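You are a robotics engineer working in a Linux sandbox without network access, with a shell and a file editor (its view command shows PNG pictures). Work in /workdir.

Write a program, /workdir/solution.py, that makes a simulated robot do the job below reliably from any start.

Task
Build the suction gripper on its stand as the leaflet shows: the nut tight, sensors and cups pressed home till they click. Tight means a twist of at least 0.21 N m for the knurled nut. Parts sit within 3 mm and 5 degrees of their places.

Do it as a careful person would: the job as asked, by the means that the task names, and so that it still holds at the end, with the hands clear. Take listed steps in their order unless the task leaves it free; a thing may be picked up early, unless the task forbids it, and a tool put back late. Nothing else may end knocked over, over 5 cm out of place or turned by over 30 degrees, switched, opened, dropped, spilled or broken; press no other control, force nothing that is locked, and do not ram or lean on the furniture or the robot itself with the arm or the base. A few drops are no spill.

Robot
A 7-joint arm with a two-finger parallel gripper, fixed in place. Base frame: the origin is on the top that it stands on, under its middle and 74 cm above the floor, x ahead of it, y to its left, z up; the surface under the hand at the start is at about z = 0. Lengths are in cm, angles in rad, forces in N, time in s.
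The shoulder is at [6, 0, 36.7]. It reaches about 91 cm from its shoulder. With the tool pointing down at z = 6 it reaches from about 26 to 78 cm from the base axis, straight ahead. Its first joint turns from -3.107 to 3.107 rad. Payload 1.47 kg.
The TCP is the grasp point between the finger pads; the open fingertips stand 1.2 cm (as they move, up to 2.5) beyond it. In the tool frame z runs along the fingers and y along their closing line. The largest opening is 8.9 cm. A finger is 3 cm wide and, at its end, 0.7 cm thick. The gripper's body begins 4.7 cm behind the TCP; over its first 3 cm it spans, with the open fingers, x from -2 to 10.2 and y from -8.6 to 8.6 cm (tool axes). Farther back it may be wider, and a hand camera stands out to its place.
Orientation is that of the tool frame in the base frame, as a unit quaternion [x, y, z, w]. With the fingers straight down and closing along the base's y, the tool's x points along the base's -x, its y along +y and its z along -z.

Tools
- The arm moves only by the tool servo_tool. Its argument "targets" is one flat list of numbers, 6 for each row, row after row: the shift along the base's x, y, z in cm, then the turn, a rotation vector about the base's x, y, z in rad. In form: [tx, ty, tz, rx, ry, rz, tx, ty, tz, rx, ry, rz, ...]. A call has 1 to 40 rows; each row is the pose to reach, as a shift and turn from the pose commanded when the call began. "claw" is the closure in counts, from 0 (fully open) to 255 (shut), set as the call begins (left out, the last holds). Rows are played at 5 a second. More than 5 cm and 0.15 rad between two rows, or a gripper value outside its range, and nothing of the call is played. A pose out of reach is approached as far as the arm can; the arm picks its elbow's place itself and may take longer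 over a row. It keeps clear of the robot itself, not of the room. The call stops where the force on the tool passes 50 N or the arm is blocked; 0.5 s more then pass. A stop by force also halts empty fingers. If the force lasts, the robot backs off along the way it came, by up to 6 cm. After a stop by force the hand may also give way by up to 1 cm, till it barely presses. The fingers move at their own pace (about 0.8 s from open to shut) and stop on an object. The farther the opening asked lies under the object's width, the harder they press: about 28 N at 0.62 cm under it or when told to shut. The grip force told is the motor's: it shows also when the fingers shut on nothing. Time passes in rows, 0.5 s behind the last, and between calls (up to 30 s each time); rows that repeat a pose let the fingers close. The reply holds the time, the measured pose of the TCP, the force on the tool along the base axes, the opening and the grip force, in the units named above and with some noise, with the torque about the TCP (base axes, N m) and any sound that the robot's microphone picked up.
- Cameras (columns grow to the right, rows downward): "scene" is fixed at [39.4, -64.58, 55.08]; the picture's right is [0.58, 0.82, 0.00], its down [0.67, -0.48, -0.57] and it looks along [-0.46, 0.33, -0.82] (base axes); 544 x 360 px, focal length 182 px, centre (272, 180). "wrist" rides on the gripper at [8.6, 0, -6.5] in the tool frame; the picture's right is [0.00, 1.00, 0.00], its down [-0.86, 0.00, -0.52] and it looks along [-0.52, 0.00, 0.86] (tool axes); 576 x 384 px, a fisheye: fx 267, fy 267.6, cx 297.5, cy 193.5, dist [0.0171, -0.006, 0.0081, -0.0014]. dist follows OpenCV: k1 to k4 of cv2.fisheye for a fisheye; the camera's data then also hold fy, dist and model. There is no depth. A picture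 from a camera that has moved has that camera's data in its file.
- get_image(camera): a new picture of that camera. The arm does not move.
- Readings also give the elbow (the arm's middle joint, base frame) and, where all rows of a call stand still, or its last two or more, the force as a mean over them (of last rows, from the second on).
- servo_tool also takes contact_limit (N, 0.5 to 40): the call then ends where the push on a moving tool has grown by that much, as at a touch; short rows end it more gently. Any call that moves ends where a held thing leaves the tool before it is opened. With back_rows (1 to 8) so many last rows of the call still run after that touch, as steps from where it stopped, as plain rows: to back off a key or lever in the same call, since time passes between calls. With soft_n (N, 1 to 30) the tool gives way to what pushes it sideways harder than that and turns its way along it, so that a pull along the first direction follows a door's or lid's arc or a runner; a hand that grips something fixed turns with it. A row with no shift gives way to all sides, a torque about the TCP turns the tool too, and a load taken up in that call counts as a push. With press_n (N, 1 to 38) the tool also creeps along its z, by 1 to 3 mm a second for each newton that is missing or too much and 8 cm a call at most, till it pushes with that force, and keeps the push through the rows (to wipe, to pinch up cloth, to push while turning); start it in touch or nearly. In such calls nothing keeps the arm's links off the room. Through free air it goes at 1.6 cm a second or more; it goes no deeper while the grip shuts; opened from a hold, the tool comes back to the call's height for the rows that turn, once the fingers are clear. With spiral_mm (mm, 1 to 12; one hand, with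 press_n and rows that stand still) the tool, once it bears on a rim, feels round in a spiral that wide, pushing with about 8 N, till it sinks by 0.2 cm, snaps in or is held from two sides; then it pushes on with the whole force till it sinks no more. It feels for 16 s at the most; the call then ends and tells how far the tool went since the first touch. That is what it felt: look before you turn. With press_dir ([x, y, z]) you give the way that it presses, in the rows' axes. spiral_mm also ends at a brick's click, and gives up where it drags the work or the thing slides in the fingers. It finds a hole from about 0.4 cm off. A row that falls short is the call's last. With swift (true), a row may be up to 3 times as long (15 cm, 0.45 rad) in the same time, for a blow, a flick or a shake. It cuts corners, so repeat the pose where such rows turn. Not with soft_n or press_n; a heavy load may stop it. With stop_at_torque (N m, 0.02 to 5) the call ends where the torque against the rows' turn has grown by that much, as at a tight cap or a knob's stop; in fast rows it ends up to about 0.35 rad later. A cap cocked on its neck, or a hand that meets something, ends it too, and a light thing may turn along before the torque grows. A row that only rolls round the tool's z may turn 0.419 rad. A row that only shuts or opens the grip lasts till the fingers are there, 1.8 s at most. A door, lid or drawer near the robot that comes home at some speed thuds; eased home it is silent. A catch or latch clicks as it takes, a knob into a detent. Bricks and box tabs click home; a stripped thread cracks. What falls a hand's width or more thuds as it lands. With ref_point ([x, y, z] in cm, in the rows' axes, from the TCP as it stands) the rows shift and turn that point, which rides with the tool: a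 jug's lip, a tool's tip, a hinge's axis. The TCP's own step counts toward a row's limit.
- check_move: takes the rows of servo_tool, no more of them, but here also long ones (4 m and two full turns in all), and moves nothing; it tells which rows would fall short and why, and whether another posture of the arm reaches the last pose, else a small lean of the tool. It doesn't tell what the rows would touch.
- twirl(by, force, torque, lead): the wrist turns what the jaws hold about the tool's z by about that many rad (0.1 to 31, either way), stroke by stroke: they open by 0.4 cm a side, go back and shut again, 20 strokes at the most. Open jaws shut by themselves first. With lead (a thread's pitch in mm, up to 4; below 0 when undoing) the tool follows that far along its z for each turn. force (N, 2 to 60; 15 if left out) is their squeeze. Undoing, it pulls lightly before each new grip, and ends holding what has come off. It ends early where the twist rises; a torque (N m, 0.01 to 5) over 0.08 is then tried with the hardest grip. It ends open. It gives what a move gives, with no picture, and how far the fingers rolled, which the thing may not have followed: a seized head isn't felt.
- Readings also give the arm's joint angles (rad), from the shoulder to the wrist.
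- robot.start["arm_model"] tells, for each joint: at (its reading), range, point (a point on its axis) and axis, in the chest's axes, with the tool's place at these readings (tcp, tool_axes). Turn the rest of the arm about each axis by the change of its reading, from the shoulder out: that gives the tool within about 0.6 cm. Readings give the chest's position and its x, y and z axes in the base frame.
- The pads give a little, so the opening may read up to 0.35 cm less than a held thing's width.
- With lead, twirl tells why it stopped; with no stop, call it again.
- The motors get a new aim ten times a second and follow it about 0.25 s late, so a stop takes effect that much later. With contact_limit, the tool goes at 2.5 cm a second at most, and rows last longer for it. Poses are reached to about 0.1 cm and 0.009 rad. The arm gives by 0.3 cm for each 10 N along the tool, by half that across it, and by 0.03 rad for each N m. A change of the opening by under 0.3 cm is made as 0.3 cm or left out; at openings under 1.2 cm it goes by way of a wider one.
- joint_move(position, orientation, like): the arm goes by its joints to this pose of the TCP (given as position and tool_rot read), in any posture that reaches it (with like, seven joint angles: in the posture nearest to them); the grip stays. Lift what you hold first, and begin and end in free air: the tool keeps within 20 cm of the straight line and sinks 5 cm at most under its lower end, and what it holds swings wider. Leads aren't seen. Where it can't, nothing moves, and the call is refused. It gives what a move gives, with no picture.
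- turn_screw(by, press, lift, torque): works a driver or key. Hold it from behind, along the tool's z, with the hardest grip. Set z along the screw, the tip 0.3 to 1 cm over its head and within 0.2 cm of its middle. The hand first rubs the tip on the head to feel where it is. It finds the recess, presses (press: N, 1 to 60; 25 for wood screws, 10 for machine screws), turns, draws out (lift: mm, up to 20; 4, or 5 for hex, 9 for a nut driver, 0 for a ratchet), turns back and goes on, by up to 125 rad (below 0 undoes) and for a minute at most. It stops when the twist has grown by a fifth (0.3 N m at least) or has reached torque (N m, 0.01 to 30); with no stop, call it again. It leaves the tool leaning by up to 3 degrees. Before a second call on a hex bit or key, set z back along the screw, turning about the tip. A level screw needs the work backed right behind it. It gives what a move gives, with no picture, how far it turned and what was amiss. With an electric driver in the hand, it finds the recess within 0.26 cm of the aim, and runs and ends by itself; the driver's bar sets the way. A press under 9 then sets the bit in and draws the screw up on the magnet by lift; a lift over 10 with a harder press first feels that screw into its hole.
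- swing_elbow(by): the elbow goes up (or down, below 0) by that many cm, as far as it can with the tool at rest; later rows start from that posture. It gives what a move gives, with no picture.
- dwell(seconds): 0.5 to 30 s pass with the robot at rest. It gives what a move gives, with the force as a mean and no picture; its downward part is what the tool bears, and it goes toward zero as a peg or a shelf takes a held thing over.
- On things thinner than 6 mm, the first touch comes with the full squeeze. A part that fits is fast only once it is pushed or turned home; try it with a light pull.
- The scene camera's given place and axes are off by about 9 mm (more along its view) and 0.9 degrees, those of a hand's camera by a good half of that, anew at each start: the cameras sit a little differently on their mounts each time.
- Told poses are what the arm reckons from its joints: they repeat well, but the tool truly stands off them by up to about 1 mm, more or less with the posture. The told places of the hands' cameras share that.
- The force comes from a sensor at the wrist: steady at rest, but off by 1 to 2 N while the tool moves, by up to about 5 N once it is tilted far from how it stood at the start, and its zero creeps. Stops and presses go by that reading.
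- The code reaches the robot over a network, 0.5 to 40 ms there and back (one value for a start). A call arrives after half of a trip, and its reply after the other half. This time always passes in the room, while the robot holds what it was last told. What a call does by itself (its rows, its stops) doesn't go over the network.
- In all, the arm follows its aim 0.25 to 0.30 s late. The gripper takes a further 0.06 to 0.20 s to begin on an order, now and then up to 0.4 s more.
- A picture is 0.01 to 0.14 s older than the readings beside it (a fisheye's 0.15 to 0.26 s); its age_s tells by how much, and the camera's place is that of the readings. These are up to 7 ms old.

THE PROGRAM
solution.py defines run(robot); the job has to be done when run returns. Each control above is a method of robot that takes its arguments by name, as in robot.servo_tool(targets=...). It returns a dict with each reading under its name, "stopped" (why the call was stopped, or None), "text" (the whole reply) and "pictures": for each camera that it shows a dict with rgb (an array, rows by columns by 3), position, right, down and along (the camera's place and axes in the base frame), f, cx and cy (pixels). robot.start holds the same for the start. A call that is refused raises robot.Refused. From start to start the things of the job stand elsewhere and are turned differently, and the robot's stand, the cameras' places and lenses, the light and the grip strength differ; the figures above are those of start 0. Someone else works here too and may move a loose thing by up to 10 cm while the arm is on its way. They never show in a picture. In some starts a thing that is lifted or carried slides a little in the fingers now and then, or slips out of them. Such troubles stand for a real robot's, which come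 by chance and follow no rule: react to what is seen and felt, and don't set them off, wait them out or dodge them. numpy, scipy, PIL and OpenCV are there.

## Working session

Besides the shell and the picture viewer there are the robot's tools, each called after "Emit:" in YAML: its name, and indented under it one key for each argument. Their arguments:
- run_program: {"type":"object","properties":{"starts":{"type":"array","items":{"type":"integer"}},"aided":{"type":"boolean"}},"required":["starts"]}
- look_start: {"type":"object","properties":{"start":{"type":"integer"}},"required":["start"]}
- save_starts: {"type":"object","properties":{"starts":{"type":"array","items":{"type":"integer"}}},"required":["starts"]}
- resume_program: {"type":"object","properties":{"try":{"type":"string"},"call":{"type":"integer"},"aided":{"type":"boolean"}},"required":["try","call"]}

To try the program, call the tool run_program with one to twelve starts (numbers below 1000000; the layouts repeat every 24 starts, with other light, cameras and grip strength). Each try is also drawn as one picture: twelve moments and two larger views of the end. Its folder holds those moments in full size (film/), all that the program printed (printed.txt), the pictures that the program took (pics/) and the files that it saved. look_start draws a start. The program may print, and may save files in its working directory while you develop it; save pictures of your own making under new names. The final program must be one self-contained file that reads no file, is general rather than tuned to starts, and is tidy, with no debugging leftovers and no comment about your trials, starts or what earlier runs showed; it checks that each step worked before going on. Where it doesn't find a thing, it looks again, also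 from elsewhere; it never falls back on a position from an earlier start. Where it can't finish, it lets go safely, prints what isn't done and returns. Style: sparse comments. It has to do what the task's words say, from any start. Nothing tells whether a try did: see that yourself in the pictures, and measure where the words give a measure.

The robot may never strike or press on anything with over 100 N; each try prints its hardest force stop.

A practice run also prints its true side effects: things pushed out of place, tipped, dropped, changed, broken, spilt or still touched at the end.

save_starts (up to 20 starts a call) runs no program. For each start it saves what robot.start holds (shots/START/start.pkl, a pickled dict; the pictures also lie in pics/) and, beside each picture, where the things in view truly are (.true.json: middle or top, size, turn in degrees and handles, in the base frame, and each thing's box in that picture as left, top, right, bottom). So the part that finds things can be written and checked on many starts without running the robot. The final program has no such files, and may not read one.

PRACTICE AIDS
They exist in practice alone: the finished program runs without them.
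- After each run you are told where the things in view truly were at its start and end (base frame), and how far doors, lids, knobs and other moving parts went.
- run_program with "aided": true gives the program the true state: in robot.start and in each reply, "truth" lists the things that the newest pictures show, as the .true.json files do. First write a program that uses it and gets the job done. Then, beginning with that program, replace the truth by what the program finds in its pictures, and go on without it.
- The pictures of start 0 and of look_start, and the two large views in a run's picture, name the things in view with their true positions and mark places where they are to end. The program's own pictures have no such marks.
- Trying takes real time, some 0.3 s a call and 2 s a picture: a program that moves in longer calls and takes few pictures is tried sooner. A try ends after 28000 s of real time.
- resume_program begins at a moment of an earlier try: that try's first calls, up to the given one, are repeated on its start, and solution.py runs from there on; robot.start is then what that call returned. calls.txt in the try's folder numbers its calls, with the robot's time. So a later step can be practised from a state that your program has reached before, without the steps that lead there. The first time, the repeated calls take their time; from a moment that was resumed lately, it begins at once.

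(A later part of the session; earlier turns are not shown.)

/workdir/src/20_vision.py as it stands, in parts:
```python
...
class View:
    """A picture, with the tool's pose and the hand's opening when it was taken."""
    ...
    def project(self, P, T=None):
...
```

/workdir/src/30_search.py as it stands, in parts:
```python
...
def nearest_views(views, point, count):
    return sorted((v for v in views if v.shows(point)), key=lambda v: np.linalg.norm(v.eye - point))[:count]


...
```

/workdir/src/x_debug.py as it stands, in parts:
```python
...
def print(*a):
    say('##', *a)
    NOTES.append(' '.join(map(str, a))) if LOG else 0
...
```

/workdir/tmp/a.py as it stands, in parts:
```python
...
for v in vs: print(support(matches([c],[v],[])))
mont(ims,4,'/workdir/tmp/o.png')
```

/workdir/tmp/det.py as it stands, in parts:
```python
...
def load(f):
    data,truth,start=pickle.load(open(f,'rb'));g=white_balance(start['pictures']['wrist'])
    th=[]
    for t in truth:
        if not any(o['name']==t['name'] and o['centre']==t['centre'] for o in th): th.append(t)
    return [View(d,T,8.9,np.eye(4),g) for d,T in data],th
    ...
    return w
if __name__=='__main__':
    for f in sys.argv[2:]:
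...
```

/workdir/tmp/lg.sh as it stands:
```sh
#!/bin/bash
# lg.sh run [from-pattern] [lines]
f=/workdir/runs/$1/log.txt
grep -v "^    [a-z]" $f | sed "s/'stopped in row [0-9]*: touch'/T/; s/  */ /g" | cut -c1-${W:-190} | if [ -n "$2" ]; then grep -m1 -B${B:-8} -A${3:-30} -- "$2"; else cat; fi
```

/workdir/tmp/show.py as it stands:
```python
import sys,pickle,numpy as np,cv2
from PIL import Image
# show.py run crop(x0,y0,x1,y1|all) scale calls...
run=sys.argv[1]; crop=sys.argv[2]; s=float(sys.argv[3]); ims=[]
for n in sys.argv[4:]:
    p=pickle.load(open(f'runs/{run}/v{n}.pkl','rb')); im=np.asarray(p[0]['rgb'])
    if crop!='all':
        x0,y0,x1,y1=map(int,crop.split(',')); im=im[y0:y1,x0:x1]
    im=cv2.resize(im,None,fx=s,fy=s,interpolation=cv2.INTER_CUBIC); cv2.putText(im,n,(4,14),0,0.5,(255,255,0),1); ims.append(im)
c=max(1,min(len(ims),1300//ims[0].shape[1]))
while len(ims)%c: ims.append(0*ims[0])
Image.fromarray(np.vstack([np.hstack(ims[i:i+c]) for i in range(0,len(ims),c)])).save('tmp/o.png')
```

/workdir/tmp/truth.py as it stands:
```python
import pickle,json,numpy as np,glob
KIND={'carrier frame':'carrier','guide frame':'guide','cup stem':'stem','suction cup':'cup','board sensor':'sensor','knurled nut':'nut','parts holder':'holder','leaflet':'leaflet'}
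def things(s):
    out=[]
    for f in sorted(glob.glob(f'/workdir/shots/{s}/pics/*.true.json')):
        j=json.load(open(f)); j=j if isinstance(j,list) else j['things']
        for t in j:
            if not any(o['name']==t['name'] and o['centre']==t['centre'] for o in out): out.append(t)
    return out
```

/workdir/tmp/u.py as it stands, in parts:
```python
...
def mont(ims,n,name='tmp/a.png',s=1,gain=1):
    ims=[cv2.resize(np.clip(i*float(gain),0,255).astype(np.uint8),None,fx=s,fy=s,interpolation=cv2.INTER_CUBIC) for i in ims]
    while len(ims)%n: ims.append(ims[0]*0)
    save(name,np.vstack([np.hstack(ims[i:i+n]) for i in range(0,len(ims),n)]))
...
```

```bash
cd /workdir; B=3 tmp/lg.sh 017_start8 "hold@395" 14; echo; W=170 tmp/lg.sh 017_start9 | grep -v '^ |' | tail -n +12 | head -24; grep "carrier \[" runs/017_start9/log.txt | cut -c1-120 | head -5
```

```text
 take cup [70.94 27.56 2.22] yaw 180.0 tilt 180 by [70.94 27.56 2.64] yaw 23.0 tilt 180 open 4.1 cost 0.30 legs 2 [59.97 0.39 2.61] yaw 0.4 tilt 180
 seen@388 [70.94 27.53 2.22] yaw 180.0 tilt 180 score 0.95 92 err [-0.1 -0.2 0. ] T180
 width 2.09 point [-0.01 -0.05 1.63]
 hold@395 w 2.09 firm [-0. 0.05 0. ] [-0. -0. -0.] 0.51 27 slid [-0.06 0.2 0.13] [ 0. -4.3 0. ] 0.72 28 err [-0.1 -0.1 -0. ] T178
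 |397 731.4 [59.99, 0.6, 2.69] F [-0.3, 0.9, 0.3] w 2.09 [T]
 |398 732.5 [59.99, 0.6, 2.68] F [-0.3, 0.5, 0.7] w 2.09 [T]
 put down short -0.08
 put@401 [60.21 0.49 2.19] yaw -78.1 tilt 180 score 0.95 92 err [-0.1 -0.1 -0. ] T180
 take cup [60.21 0.49 2.19] yaw -78.1 tilt 180 by [60.21 0.49 2.61] yaw 0.5 tilt 180 open 4.1 cost 0.30 legs 2 [59.97 0.39 2.61] yaw 0.4 tilt 180
 seen@405 [60.22 0.52 2.19] yaw -78.1 tilt 180 score 0.93 94 err [-0.1 -0.1 -0. ] T180
 width 2.11 point [-0.04 0.06 1.54]
 hold@412 w 2.11 firm [-0.02 0.03 -0. ] [-0. -0. 0.] 0.53 25 slid [-0.06 0.15 0.11] [ 0. -4.5 -0. ] 0.73 27 err [-0.1 -0. -0. ] T178
 |414 753.3 [59.99, 0.55, 2.61] F [0.1, 0.5, 0.6] w 2.11 [T]
 put down short -0.12
 put@417 [60.16 0.45 2.19] yaw 147.9 tilt 180 score 0.95 92 err [-0.1 -0.1 -0. ] T180
 take cup [60.16 0.45 2.19] yaw 147.9 tilt 180 by [60.16 0.45 2.61] yaw 0.5 tilt 180 open 4.1 cost 0.30 legs 2 [59.97 0.39 2.61] yaw 0.4 tilt 180
 seen@421 [60.15 0.44 2.19] yaw 147.9 tilt 180 score 0.94 94 err [-0.1 -0.2 -0. ] T180
 width 2.09 point [0.08 0.03 1.6 ]

 put down short -0.03
 put@66 [58.99 5.54 -0. ] yaw -41.6 tilt 0 score 0.67 85 err [-0.1 0. -0.1] T0
 take cup [41.87 25.87 0.79] yaw -3.0 tilt 77 by [44.03 25.76 2.95] yaw -3.0 tilt 163 open 4.1 cost 2.51 legs 2 [49.32 -6.25 2.69] yaw -8.2 tilt 120
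 seen@71 [41.84 25.82 0.79] yaw -2.4 tilt 77 score 0.87 98 err [-0.1 -0. -0.1] T77
 width 2.16 point [-0.03 0.01 1.87]
 hold@79 w 2.12 firm [-0.08 -0.11 -0.02] [-0. 0. 0.] 0.17 50 slid [-0.05 0.03 -0.21] [ 0. -0.8 0. ] 0.82 48 err [ 0.1 -0.1 -0.3] T9
 put down short -0.07
 put@85 [50.95 -6.15 -0. ] yaw 86.1 tilt 0 score 0.92 100 err [-0. -0. -0.] T0
 take carrier [13.15 30.31 -0. ] yaw 3.1 tilt 0 by [13.15 30.31 2.55] yaw 3.1 tilt 180 open 5.1 cost 0.50 legs 2 False
 seen@90 [13.11 30.32 -0.01] yaw 3.1 tilt 0 score 0.82 154 err [-0.2 0. -0. ] T0 Y3.0
 width 0.0
## the grip on the carrier failed; trying again
 swing miss [ 0.15 0. -0.16 0. -0.03 -0.01 0.02]
 swing miss [ 0.16 0. -0.16 -0. -0.01 0.01 0.01]
world@124 stand [32.9 26.54 0.01] yaw 0.0 tilt 0 mount [0.34 0.42 0.57] extent [-58. 60. -41. 37.] leaflet 0.88 lacking []
## no carrier can be gripped; trying again
world@153 stand [32.9 26.54 0.01] yaw 0.0 tilt 0 mount [0.34 0.42 0.57] extent [-58. 60. -41. 37.] leaflet 0.89 lacking []
## no carrier can be gripped; trying again
 swing miss [-0.23 0. 0.22 -0.01 0.01 0.01 -0. ]
world@182 stand [32.9 26.54 0.01] yaw 0.0 tilt 0 mount [0.34 0.42 0.57] extent [-58. 60. -41. 37.] leaflet 0.88 lacking []
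## no carrier can be gripped; trying again
 swing miss [ 0.16 -0. -0.16 0. -0.01 0. 0. ]
world@211 stand [32.9 26.54 0.01] yaw 0.0 tilt 0 mount [0.34 0.42 0.57] extent [-58. 60. -41. 37.] leaflet 0.88 lacking []
## no carrier can be gripped; trying again
    carrier [13.15 30.31 -0.  ] yaw 3.1 tilt 0 0.63 678 err [-0.2  0.  -0. ] T0 Y3.0
 take carrier [13.15 30.31 -0.  ] yaw 3.1 tilt 0 by [13.15 30.31  2.55] yaw 3.1 tilt 180 open 5.1 cost 0.50 legs 2 False
    carrier [12.7  21.08  0.01] yaw 3.2 tilt 0 0.70 623 err [-0.1  0.1  0. ] T0 Y3.0
    carrier [12.72 21.06  0.01] yaw 3.3 tilt 0 0.71 573 err [-0.1  0.1  0. ] T0 Y3.0
    carrier [12.69 21.08  0.01] yaw 3.2 tilt 0 0.74 550 err [-0.1  0.1  0. ] T0 Y3.0
```

```bash
cd /workdir; head -14 runs/017_start6/log.txt | cut -c1-130; W=150 tmp/lg.sh 017_start6 | grep -v '^ |\| hold\| put\|^ width' | head -50
```

```text
world@31 stand [37.96 26.55  0.02] yaw 0.0 tilt 0 mount [ 0.37 -0.14  0.76] extent [-58.  60. -41.  37.] leaflet 0.88 lacking []
    guide [ 1.41 27.57  0.02] yaw 9.4 tilt 0 0.70 728 err [-0.1  0.1  0. ] T0 Y9.0
    carrier [20.12 16.68  0.01] yaw -2.1 tilt 0 0.58 727 err [-0.1  0.1  0. ] T0 Y-2.0
    stem [45.35  9.23  0.06] yaw 0.0 tilt 0 0.70 340 err [-0.1  0.   0. ] T0
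    stem [68.85  8.25  0.04] yaw 0.0 tilt 0 0.57 346 err [-0.   0.1 -0. ] T0
    stem [45.76 34.14  0.03] yaw 0.0 tilt 0 0.54 339 err [-0.  0. -0.] T0
    stem [78.41 29.17  0.03] yaw 0.0 tilt 0 0.46 335 err [ 0.   0.1 -0. ] T0
    sensor [44.95 28.76  0.04] yaw 0.0 tilt 0 0.68 323 err [-0.   0.1  0. ] T0
    sensor [57.95 44.37  0.04] yaw 0.0 tilt 0 0.65 335 err [-0.   0.1  0. ] T0
    cup [63.18 10.66  0.02] yaw 0.0 tilt 0 0.93 410 err [-0.   0.1  0. ] T0
    cup [53.98 15.05  0.03] yaw 0.0 tilt 0 0.90 399 err [-0.  0.  0.] T0
    cup [41.43 17.15 -0.01] yaw 0.0 tilt 0 0.86 415 err [-0.1  0.1 -0. ] T0
    cup [43.33 22.36  1.  ] yaw 0.0 tilt 0 0.64 397 err [-0.1  0.1 -0. ] T0
    nut [26.79 13.22  1.52] yaw -176.7 tilt 83 0.70 55 err [-39.7  -9.7  -0.8] T0
world@31 stand [37.96 26.55 0.02] yaw 0.0 tilt 0 mount [ 0.37 -0.14 0.76] extent [-58. 60. -41. 37.] leaflet 0.88 lacking []
 take stem [45.76 34.14 0.03] yaw 0.0 tilt 0 by [45.76 34.14 5.81] yaw 40.6 tilt 180 open 2.3 cost 0.00 legs 2 [53.98 5.56 5.78] yaw 6.6 tilt 180
 seen@35 [45.74 34.13 0.03] yaw 0.0 tilt 0 score 0.63 84 err [-0.1 0. -0. ] T0
 take cup [43.33 22.36 1. ] yaw 0.0 tilt 0 by [43.33 22.36 3.74] yaw -14.1 tilt 180 open 4.1 cost 0.54 legs 2 [50.98 -2.44 2.74] yaw -3.1 tilt 180
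## the cup is not where it was; trying again
world@81 stand [37.96 26.55 0.02] yaw 0.0 tilt 0 mount [ 0.37 -0.14 0.76] extent [-58. 60. -41. 37.] leaflet 0.88 lacking []
 take cup [43.33 22.37 1.01] yaw 0.0 tilt 0 by [43.33 22.37 3.74] yaw -14.1 tilt 180 open 4.1 cost 0.54 legs 2 [50.98 -4.44 2.74] yaw -5.6 tilt 180
## the cup is not where it was; trying again
world@130 stand [37.96 26.55 0.02] yaw 0.0 tilt 0 mount [ 0.37 -0.14 0.76] extent [-58. 60. -41. 37.] leaflet 0.86 lacking ['cup']
 take sensor [44.92 28.74 0.06] yaw 0.0 tilt 0 by [44.92 28.74 4.65] yaw 36.4 tilt 180 open 2.9 cost 0.07 legs 2 [50.98 -3.44 4.6 ] yaw -4.4 tilt 180
 seen@134 [44.94 28.73 0.05] yaw 0.0 tilt 0 score 0.64 84 err [-0.1 0. 0. ] T0
 take cup [41.41 17.15 -0.03] yaw 0.0 tilt 0 by [41.41 17.15 2.7 ] yaw 25.8 tilt 180 open 4.1 cost 0.00 legs 2 [59.98 -4.43 2.74] yaw -4.7 tilt 180
 seen@151 [41.37 17.11 -0.04] yaw 0.0 tilt 0 score 0.95 94 err [-0.1 0. -0. ] T0
 take carrier [20.12 16.69 0.03] yaw -2.0 tilt 0 by [20.12 16.69 2.58] yaw -2.0 tilt 180 open 5.1 cost 0.64 legs 4 False
 seen@169 [20.11 16.64 0.02] yaw -2.0 tilt 0 score 0.61 153 err [-0.1 0. 0. ] T0 Y-2.0
## the way to the carrier is blocked; trying again
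world@201 stand [37.96 26.55 0.02] yaw 0.0 tilt 0 mount [ 0.37 -0.14 0.76] extent [-58. 60. -41. 36.] leaflet 0.89 lacking []
 take nut [26.61 13.18 1.37] yaw 174.4 tilt 75 by [25.64 13.22 3.41] yaw -2.4 tilt 180 open 4.2 cost 1.13 legs 2 [60.75 3.55 3.18] yaw 3.7 tilt 180
 seen@205 [26.7 13.27 1.37] yaw 175.0 tilt 75 score 0.80 10 err [-39.7 -9.6 -0.8] T0
## the grip on the nut failed; trying again
world@239 stand [37.96 26.55 0.02] yaw 0.0 tilt 0 mount [ 0.37 -0.14 0.76] extent [-58. 60. -41. 37.] leaflet 0.88 lacking []
 take carrier [20.12 16.69 0.02] yaw -2.1 tilt 0 by [20.12 16.69 2.57] yaw -2.1 tilt 180 open 5.1 cost 0.64 legs 4 False
 seen@243 [20.13 16.64 0.01] yaw -2.0 tilt 0 score 0.63 151 err [-0.1 0. 0. ] T0 Y-2.0
## the way to the carrier is blocked; trying again
world@275 stand [37.96 26.55 0.02] yaw 0.0 tilt 0 mount [ 0.37 -0.14 0.76] extent [-58. 60. -41. 37.] leaflet 0.89 lacking []
 take carrier [20.11 16.68 0.02] yaw -2.1 tilt 0 by [20.11 16.68 2.57] yaw -2.1 tilt 180 open 5.1 cost 0.64 legs 4 False
 seen@279 [20.11 16.64 0.01] yaw -1.9 tilt 0 score 0.61 151 err [-0.1 0. 0. ] T0 Y-2.0
## the way to the carrier is blocked; trying again
world@328 stand [37.96 26.55 0.02] yaw 0.0 tilt 0 mount [ 0.37 -0.14 0.76] extent [-58. 60. -41. 36.] leaflet 0.87 lacking []
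 take carrier [20.11 16.67 0. ] yaw -2.1 tilt 0 by [20.11 16.67 2.55] yaw -2.1 tilt 180 open 5.1 cost 0.64 legs 4 False
 seen@332 [20.1 16.62 -0. ] yaw -1.8 tilt 0 score 0.61 153 err [-0.1 0. -0. ] T0 Y-2.0
## the way to the carrier is blocked; trying again
world@364 stand [37.96 26.55 0.02] yaw 0.0 tilt 0 mount [ 0.37 -0.14 0.76] extent [-58. 60. -41. 37.] leaflet 0.88 lacking []
 take carrier [20.11 16.69 0.01] yaw -2.1 tilt 0 by [20.11 16.69 2.55] yaw -2.1 tilt 180 open 5.1 cost 0.64 legs 4 False
 seen@368 [20.1 16.64 0. ] yaw -1.9 tilt 0 score 0.64 152 err [-0.1 0. 0. ] T0 Y-2.0
## the way to the carrier is blocked; trying again
world@400 stand [37.96 26.55 0.02] yaw 0.0 tilt 0 mount [ 0.37 -0.14 0.76] extent [-58. 60. -41. 37.] leaflet 0.90 lacking []
 take carrier [20.13 16.67 0.01] yaw -2.2 tilt 0 by [20.13 16.67 2.56] yaw -2.2 tilt 180 open 5.1 cost 0.64 legs 4 False
 seen@404 [20.07 16.62 0.01] yaw -1.9 tilt 0 score 0.62 152 err [-0.1 0. 0. ] T0 Y-2.0
## the way to the carrier is blocked; trying again
world@436 stand [37.96 26.55 0.02] yaw 0.0 tilt 0 mount [ 0.37 -0.14 0.76] extent [-58. 60. -41. 36.] leaflet 0.89 lacking []
 take nut [25.37 20.4 1.69] yaw -6.6 tilt 84 by [26.37 20.37 3.57] yaw -1.8 tilt 180 open 4.2 cost 0.82 legs 2 [61.22 3.58 3.14] yaw 3.7 tilt 180
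## the nut is not where it was; trying again
## Giving up: the nut is not where it was. Not mounted: carrier, stem, stem, stem, stem, guide, nut, sensor, sensor, cup, cup, cup, cup
```

```bash
cd /workdir; B=2 W=200 tmp/lg.sh 017_start6 "seen@169" 5; sed -n 166,176p runs/017_start6/calls.txt; W=150 tmp/lg.sh 017_start10 | grep -v '^ |\| hold\| put\|^ width\|sink\|base\|confirm\|press\|mounted\|seen' | tail -32; head -16 runs/017_start10/log.txt | grep cup | cut -c1-120; python3 tmp/show.py 017_start6 all 1 169; cp tmp/o.png tmp/o1.png;  python3 tmp/show.py 017_start9 all 1 90 ; ls runs/017_start9/v1[0-2]*
```

```text
 put@165 [59.95 -4.54 -0.01] yaw -179.9 tilt 0 score 0.93 93 err [-0. -0. -0.] T0
 take carrier [20.12 16.69 0.03] yaw -2.0 tilt 0 by [20.12 16.69 2.58] yaw -2.0 tilt 180 open 5.1 cost 0.64 legs 4 False
 seen@169 [20.11 16.64 0.02] yaw -2.0 tilt 0 score 0.61 153 err [-0.1 0. 0. ] T0 Y-2.0
 |170 335.8 [22.76, 19.74, 4.66] F [0.6, 0.7, 1.1] w 5.08 [T]
 |171 336.7 [22.73, 19.7, 4.66] F [0.4, 0.8, 0.8] w 5.08 [T]
## the way to the carrier is blocked; trying again
world@201 stand [37.96 26.55 0.02] yaw 0.0 tilt 0 mount [ 0.37 -0.14 0.76] extent [-58. 60. -41. 36.] leaflet 0.89 lacking []
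 take nut [26.61 13.18 1.37] yaw 174.4 tilt 75 by [25.64 13.22 3.41] yaw -2.4 tilt 180 open 4.2 cost 1.13 legs 2 [60.75 3.55 3.18] yaw 3.7 tilt 180
166 329.2 s servo_tool
167 331.5 s joint_move
168 332.6 s servo_tool
169 332.6 s get_image
170 335.8 s servo_tool
171 336.7 s servo_tool
172 338.0 s servo_tool
173 339.4 s servo_tool
174 340.7 s servo_tool
175 345.5 s joint_move
176 346.6 s servo_tool
 take nut [ 34.41 -35.05 -0. ] yaw 15.3 tilt 0 by [ 34.41 -35.05 2.78] yaw -51.0 tilt 180 open 4.2 cost 0.00 legs 2 False
 take sensor [ 51.63 -39.09 0. ] yaw 0.0 tilt 0 by [ 51.63 -39.09 4.6 ] yaw -40.6 tilt 180 open 2.9 cost 0.00 legs 2 False
 take sensor [ 82.18 -19.37 -0.01] yaw 0.0 tilt 0 by [ 81.58 -19.22 4.46] yaw -14.3 tilt 157 open 2.9 cost 0.68 legs 2 [ 34. -34.6 4.47] yaw -51.0 til
 take sensor [ 34.44 -35.05 -0. ] yaw -24.7 tilt 0 by [ 34.44 -35.05 4.59] yaw -50.9 tilt 180 open 2.9 cost 0.00 legs 2 False
 take cup [66.43 -7.04 -0.01] yaw 0.0 tilt 0 by [66.7 -6.67 2.72] yaw -126.6 tilt 180 open 4.1 cost 0.64 legs 2 False
 take cup [ 65.45 -24.8 1.58] yaw 0.0 tilt 0 by [ 65.45 -24.8 4.32] yaw -22.6 tilt 180 open 4.1 cost 0.43 legs 2 False
 take cup [ 51.66 -29.28 -0.02] yaw 0.0 tilt 0 by [ 51.66 -29.28 2.72] yaw -32.7 tilt 180 open 4.1 cost 0.00 legs 2 False
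## no cup was found; trying again
 swing miss [ 0.35 -0. -0.35 0. -0.01 -0. 0.01]
 swing miss [-0.24 0. 0.24 -0. 0.01 -0. -0.01]
world@523 stand [52.79 -8.27 0. ] yaw -44.8 tilt 0 mount [0.26 0.27 0.85] extent [-58. 60. -41. 37.] leaflet 0.81 lacking ['cup']
## no cup was found; trying again
world@573 stand [52.79 -8.27 0. ] yaw -44.8 tilt 0 mount [0.26 0.27 0.85] extent [-58. 60. -41. 37.] leaflet 0.84 lacking ['cup']
## no cup was found; trying again
 swing miss [ 0.37 0. -0.37 -0. 0.03 0. -0.02]
world@624 stand [52.79 -8.27 0. ] yaw -44.8 tilt 0 mount [0.26 0.27 0.85] extent [-58. 60. -41. 37.] leaflet 0.86 lacking ['cup']
## no cup was found; trying again
 swing miss [ 0.36 -0. -0.36 0. -0.02 -0.01 0.02]
world@674 stand [52.79 -8.27 0. ] yaw -44.8 tilt 0 mount [0.26 0.27 0.85] extent [-58. 60. -41. 35.] leaflet 0.85 lacking ['cup']
## no cup was found; trying again
 look_at there is no clear way
world@723 stand [52.79 -8.27 0. ] yaw -44.8 tilt 0 mount [0.26 0.27 0.85] extent [-58. 60. -41. 37.] leaflet 0.83 lacking ['cup']
## no cup was found; trying again
 swing miss [-0.23 0. 0.24 -0. 0.01 0. -0.01]
world@773 stand [52.79 -8.27 0. ] yaw -44.8 tilt 0 mount [0.26 0.27 0.85] extent [-58. 60. -41. 37.] leaflet 0.82 lacking ['cup']
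## no cup was found; trying again
 swing miss [ 0.36 -0. -0.36 -0. -0.02 0. 0.02]
world@805 stand [52.79 -8.27 0. ] yaw -44.8 tilt 0 mount [0.26 0.27 0.85] extent [-58. 60. -41. 35.] leaflet 0.89 lacking []
 take cup [ 4.16 -16.29 0.97] yaw 4.8 tilt 41 by [ 5.87 -16.7 3.45] yaw -13.5 tilt 151 open 4.1 cost 1.67 legs 2 [ 45.53 -26.5 3.03] yaw -33.8 tilt 16
 refused [-0.4 0.59 0.02 1.59 0.41 0.97 -1.73] [-1.21 -0.17 0. 3.05 -0.68 0.68 -0.35]
 swing miss [ 0.59 -0.03 -0.64 -0.02 -0.16 0.08 0.1 ]
## the cup is not where it was; trying again
    cup [ 51.66 -29.3   -0.02] yaw 0.0 tilt 0 0.98 372 err [ 0.2 -0.1 -0. ] T0
    cup [66.46 -7.03 -0.03] yaw 0.0 tilt 0 0.97 391 err [ 0.2 -0.1 -0. ] T0
    cup [ 65.47 -24.81   1.56] yaw 0.0 tilt 0 0.98 330 err [ 0.1 -0.1 -0. ] T0
    cup [ 57.6  -10.13   0.99] yaw 0.0 tilt 0 0.56 384 err [ 0.1 -0.  -0. ] T0
runs/017_start9/v10.pkl
runs/017_start9/v100.pkl
runs/017_start9/v103.pkl
runs/017_start9/v106.pkl
runs/017_start9/v109.pkl
runs/017_start9/v112.pkl
runs/017_start9/v115.pkl
runs/017_start9/v118.pkl
runs/017_start9/v121.pkl
runs/017_start9/v124.pkl
runs/017_start9/v129.pkl
```

View /workdir/runs/017_start9/film.png

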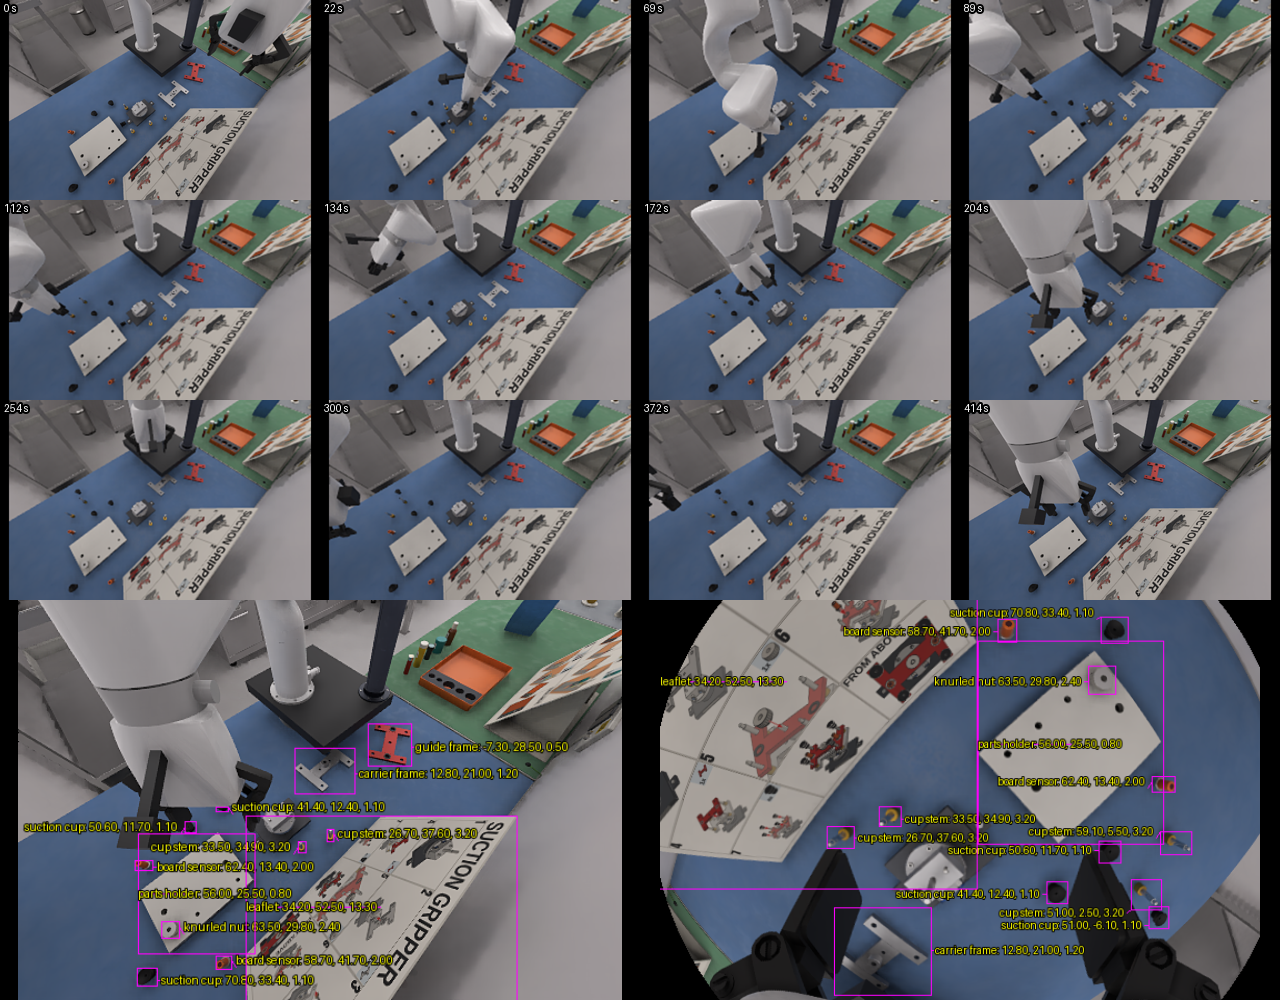

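```bash
cd /workdir/tmp; cat > crops.py <<'E'
from det import *
def V(run,n):
    p=pickle.load(open(f'/workdir/runs/{run}/v{n}.pkl','rb')); v=View(*p[:5]); v.n=n; v.truth=p[5]; return v
def allv(run,a=0,b=9999):
    ns=sorted(int(f.split('/v')[-1][:-4]) for f in glob.glob(f'/workdir/runs/{run}/v*.pkl'))
    return [V(run,n) for n in ns if a<=n<=b]
def crop(v,c,r=3.2,size=200,gain=1.3):
    c=np.asarray(c,float);q=v.project(c);s=size/2/(r*267/np.linalg.norm(c-v.eye))
    M=np.array([[s,0,size/2-s*q[0]],[0,s,size/2-s*q[1]]]);im=np.clip(cv2.warpAffine(v.rgb,M,(size,size),flags=cv2.INTER_CUBIC)*gain,0,255).astype(np.uint8)
    cv2.putText(im,f'{getattr(v,"n","")} d{np.linalg.norm(c-v.eye):.0f}',(3,12),0,.4,(255,255,0),1);return im
if __name__=='__main__':
    ims=[]
    for run,a,b,c,g in (('017_start6',0,55,(43.4,22.3,2.1),2),('017_start10',0,80,(57.6,-10.1,2.1),2),('017_start6',0,81,(65.7,22.9,2.4),1),('017_start4',248,300,(61.8,14.9,2.4),1)):
        vs=allv(run,a,b);vs=nearest_views(vs,np.array(c),6);ims+=[crop(v,c,gain=g) for v in vs]
    mont(ims,6,'/workdir/tmp/o.png')
E
python3 crops.py
```

```text
(no output)
```

View /workdir/tmp/o.png

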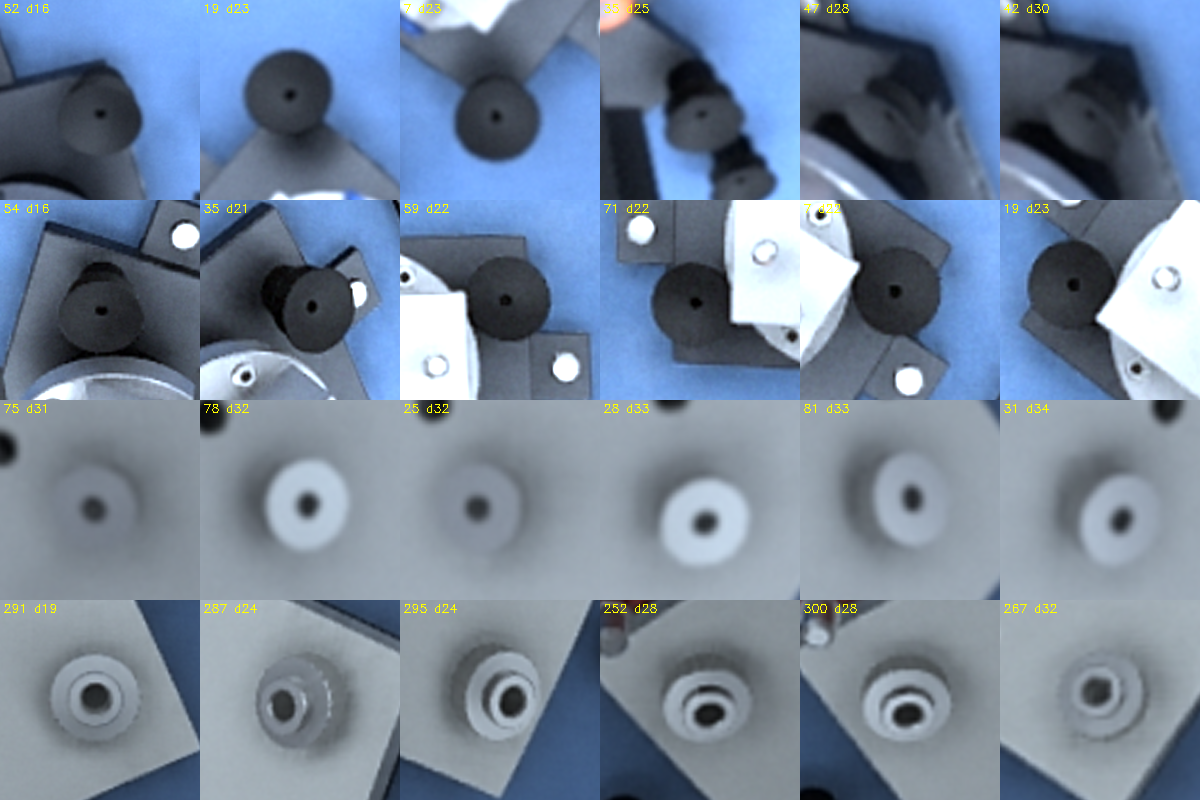

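```bash
cd /workdir/tmp; cat > a.py <<'E'
from crops import *
for k in range(12):
    v=V(f'017_start{k}',1);g=v.rgb.mean(2);d=g[:,2:]-g[:,:-2];d=(d[:-2]+d[1:-1]+d[2:])/3;gg=g[1:-1,1:-1]
    dn=v.rgb[:,2:]-v.rgb[:,:-2];dn=np.linalg.norm((dn[:-2]+dn[1:-1]+dn[2:])/3,axis=2)/1.7
    print(k,v.rgb.shape,'gains',np.round(pickle.load(open(f'../runs/017_start{k}/v1.pkl','rb'))[4],2),'med grey',[round(float(np.median(abs(d)[(gg>a)&(gg<b)])),2) for a,b in ((15,45),(85,120),(130,220))],'med norm',[round(float(np.median(dn[(gg>a)&(gg<b)])),2) for a,b in ((15,45),(85,120),(130,220))])
E
python3 a.py; cd ..; grep -h -A3 "^ take \(sensor\|cup\|nut\)" /dev/null; python3 - <<'E'
import re,glob,collections
R=collections.defaultdict(list)
for f in sorted(glob.glob('runs/017*/log.txt')):
    for l in open(f):
        m=re.match(r' take (\w+)',l)
        if m: kind=m[1];R[kind].append([])
        m=re.match(r'   sink short (\S+)',l)
        if m: R[kind][-1].append(m[1])
        m=re.match(r'   press (\w)\w+ \[.* (\S+)\]',l)
        if m: R[kind][-1].append(m[1]+str(round(float(m[2]))))
for k,v in R.items(): print(k,' | '.join(' '.join(x) for x in v if x))
E
```

```text
0 (384, 576, 3) gains [0.84 1.02 1.14] med grey [1.57, 1.14, 1.31] med norm [1.76, 1.35, 1.47]
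1 (384, 576, 3) gains [1.13 1.22 1.31] med grey [2.32, 1.89, 1.88] med norm [2.59, 2.19, 2.15]
2 (384, 576, 3) gains [0.89 1.07 1.26] med grey [2.62, 1.94, 2.03] med norm [2.92, 2.27, 2.34]
3 (384, 576, 3) gains [1.04 1.22 1.42] med grey [1.28, 0.94, 0.88] med norm [1.46, 1.1, 1.02]
4 (384, 576, 3) gains [0.98 1.05 1.11] med grey [1.52, 0.81, 0.83] med norm [1.67, 0.95, 0.97]
5 (384, 576, 3) gains [1.09 1.27 1.46] med grey [2.71, 2.39, 2.23] med norm [2.99, 2.77, 2.52]
6 (384, 576, 3) gains [0.86 0.9  0.93] med grey [1.0, 0.7, 0.69] med norm [1.13, 0.82, 0.76]
7 (384, 576, 3) gains [0.8  0.88 0.99] med grey [1.21, 0.88, 0.88] med norm [1.35, 1.01, 0.99]
8 (384, 576, 3) gains [0.87 0.97 1.01] med grey [1.87, 1.3, 1.48] med norm [2.07, 1.52, 1.66]
9 (384, 576, 3) gains [1.11 1.25 1.38] med grey [1.91, 1.6, 1.68] med norm [2.13, 1.84, 1.89]
10 (384, 576, 3) gains [0.91 1.05 1.18] med grey [1.41, 1.09, 1.16] med norm [1.56, 1.28, 1.3]
11 (384, 576, 3) gains [1.05 1.23 1.4 ] med grey [1.53, 1.13, 1.11] med norm [1.68, 1.34, 1.26]
sensor 0.96 T21 | 0.29 T12 | 0.97 F33 0.79 F38 0.88 F37 | 0.16 T22 | 0.15 T19 | 0.99 | 0.14 T20 | 0.51 T14 | 0.20 | 0.14 T20 | 0.16 T21 | 0.16 T23 | 0.96 T5 | 0.11 T21 | 0.17 | 0.12 T23 | 0.95 T12 | 0.87 T21 | 0.18 T22
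cup 0.10 T15 | 0.63 0.08 T21 | 0.51 0.02 T16 | 0.14 T17 | 0.11 T18 | 0.17 T16 | 0.64 0.09 T16 | 0.16 T15 | 0.61 0.10 T13 | 0.73 0.12 T11 | 0.07 | 0.64 0.08 T15 | 0.73 0.06 T14 | 0.62 0.05 T19 | 0.69 0.13 T19 | 0.17 T14 | 0.65 0.13 T21 | 0.78 0.16 T10 | 0.78 0.10 T16 | 0.72 0.13 T15 | 0.67 0.14 T18 | 0.70 0.14 | 0.70 0.17 T12 | 0.62 0.09 T14 | 0.67 0.09 T18 | 0.62 0.11 T16 | 0.11 T17 | 0.64 0.10 T14 | 0.74 0.17 T15 | 0.64 0.14 | 0.12 | 0.65 0.11 T16 | 0.68 0.15 T14
carrier -0.00 | 3.00 -0.04 | 2.26 0.01 | 2.95 -0.05 | -0.03 | 1.96 -0.03 | 0.03 | -0.03 | 3.01 -0.03 | -0.01
stem -0.02 | -0.04 | 0.01 | 0.05 | 0.63 -0.25 | 0.04 | 0.70 -0.19 | 0.05 | 0.04 | 0.02 | 0.06 | 0.03 | 0.67 -0.25 | 0.71 -0.26 | 0.69 -0.20 | 0.65 -0.25 | -0.00 | 0.03 | 0.09 | 0.03 | -0.05 | 0.05 | 0.04 | 0.07 | 0.03 | 0.01 | -0.01 | 0.08 | 0.05 | 0.01 | 0.05 | 0.02 | 0.03 | 0.04 | -0.00 | 0.03 | 0.05 | 0.06 | 0.07 | 0.07
guide 0.12 | 0.64 -0.01 | 0.03 | 0.01 | 3.21 2.26 0.01 | 0.02 | 0.02 | 0.01 | 0.04 | 3.07 0.62 -0.00
nut 0.69 | 0.74 | 0.76 | 0.76 | 0.77 | 1.32 0.73 | 0.70 | 0.74 | 1.36 0.78
```

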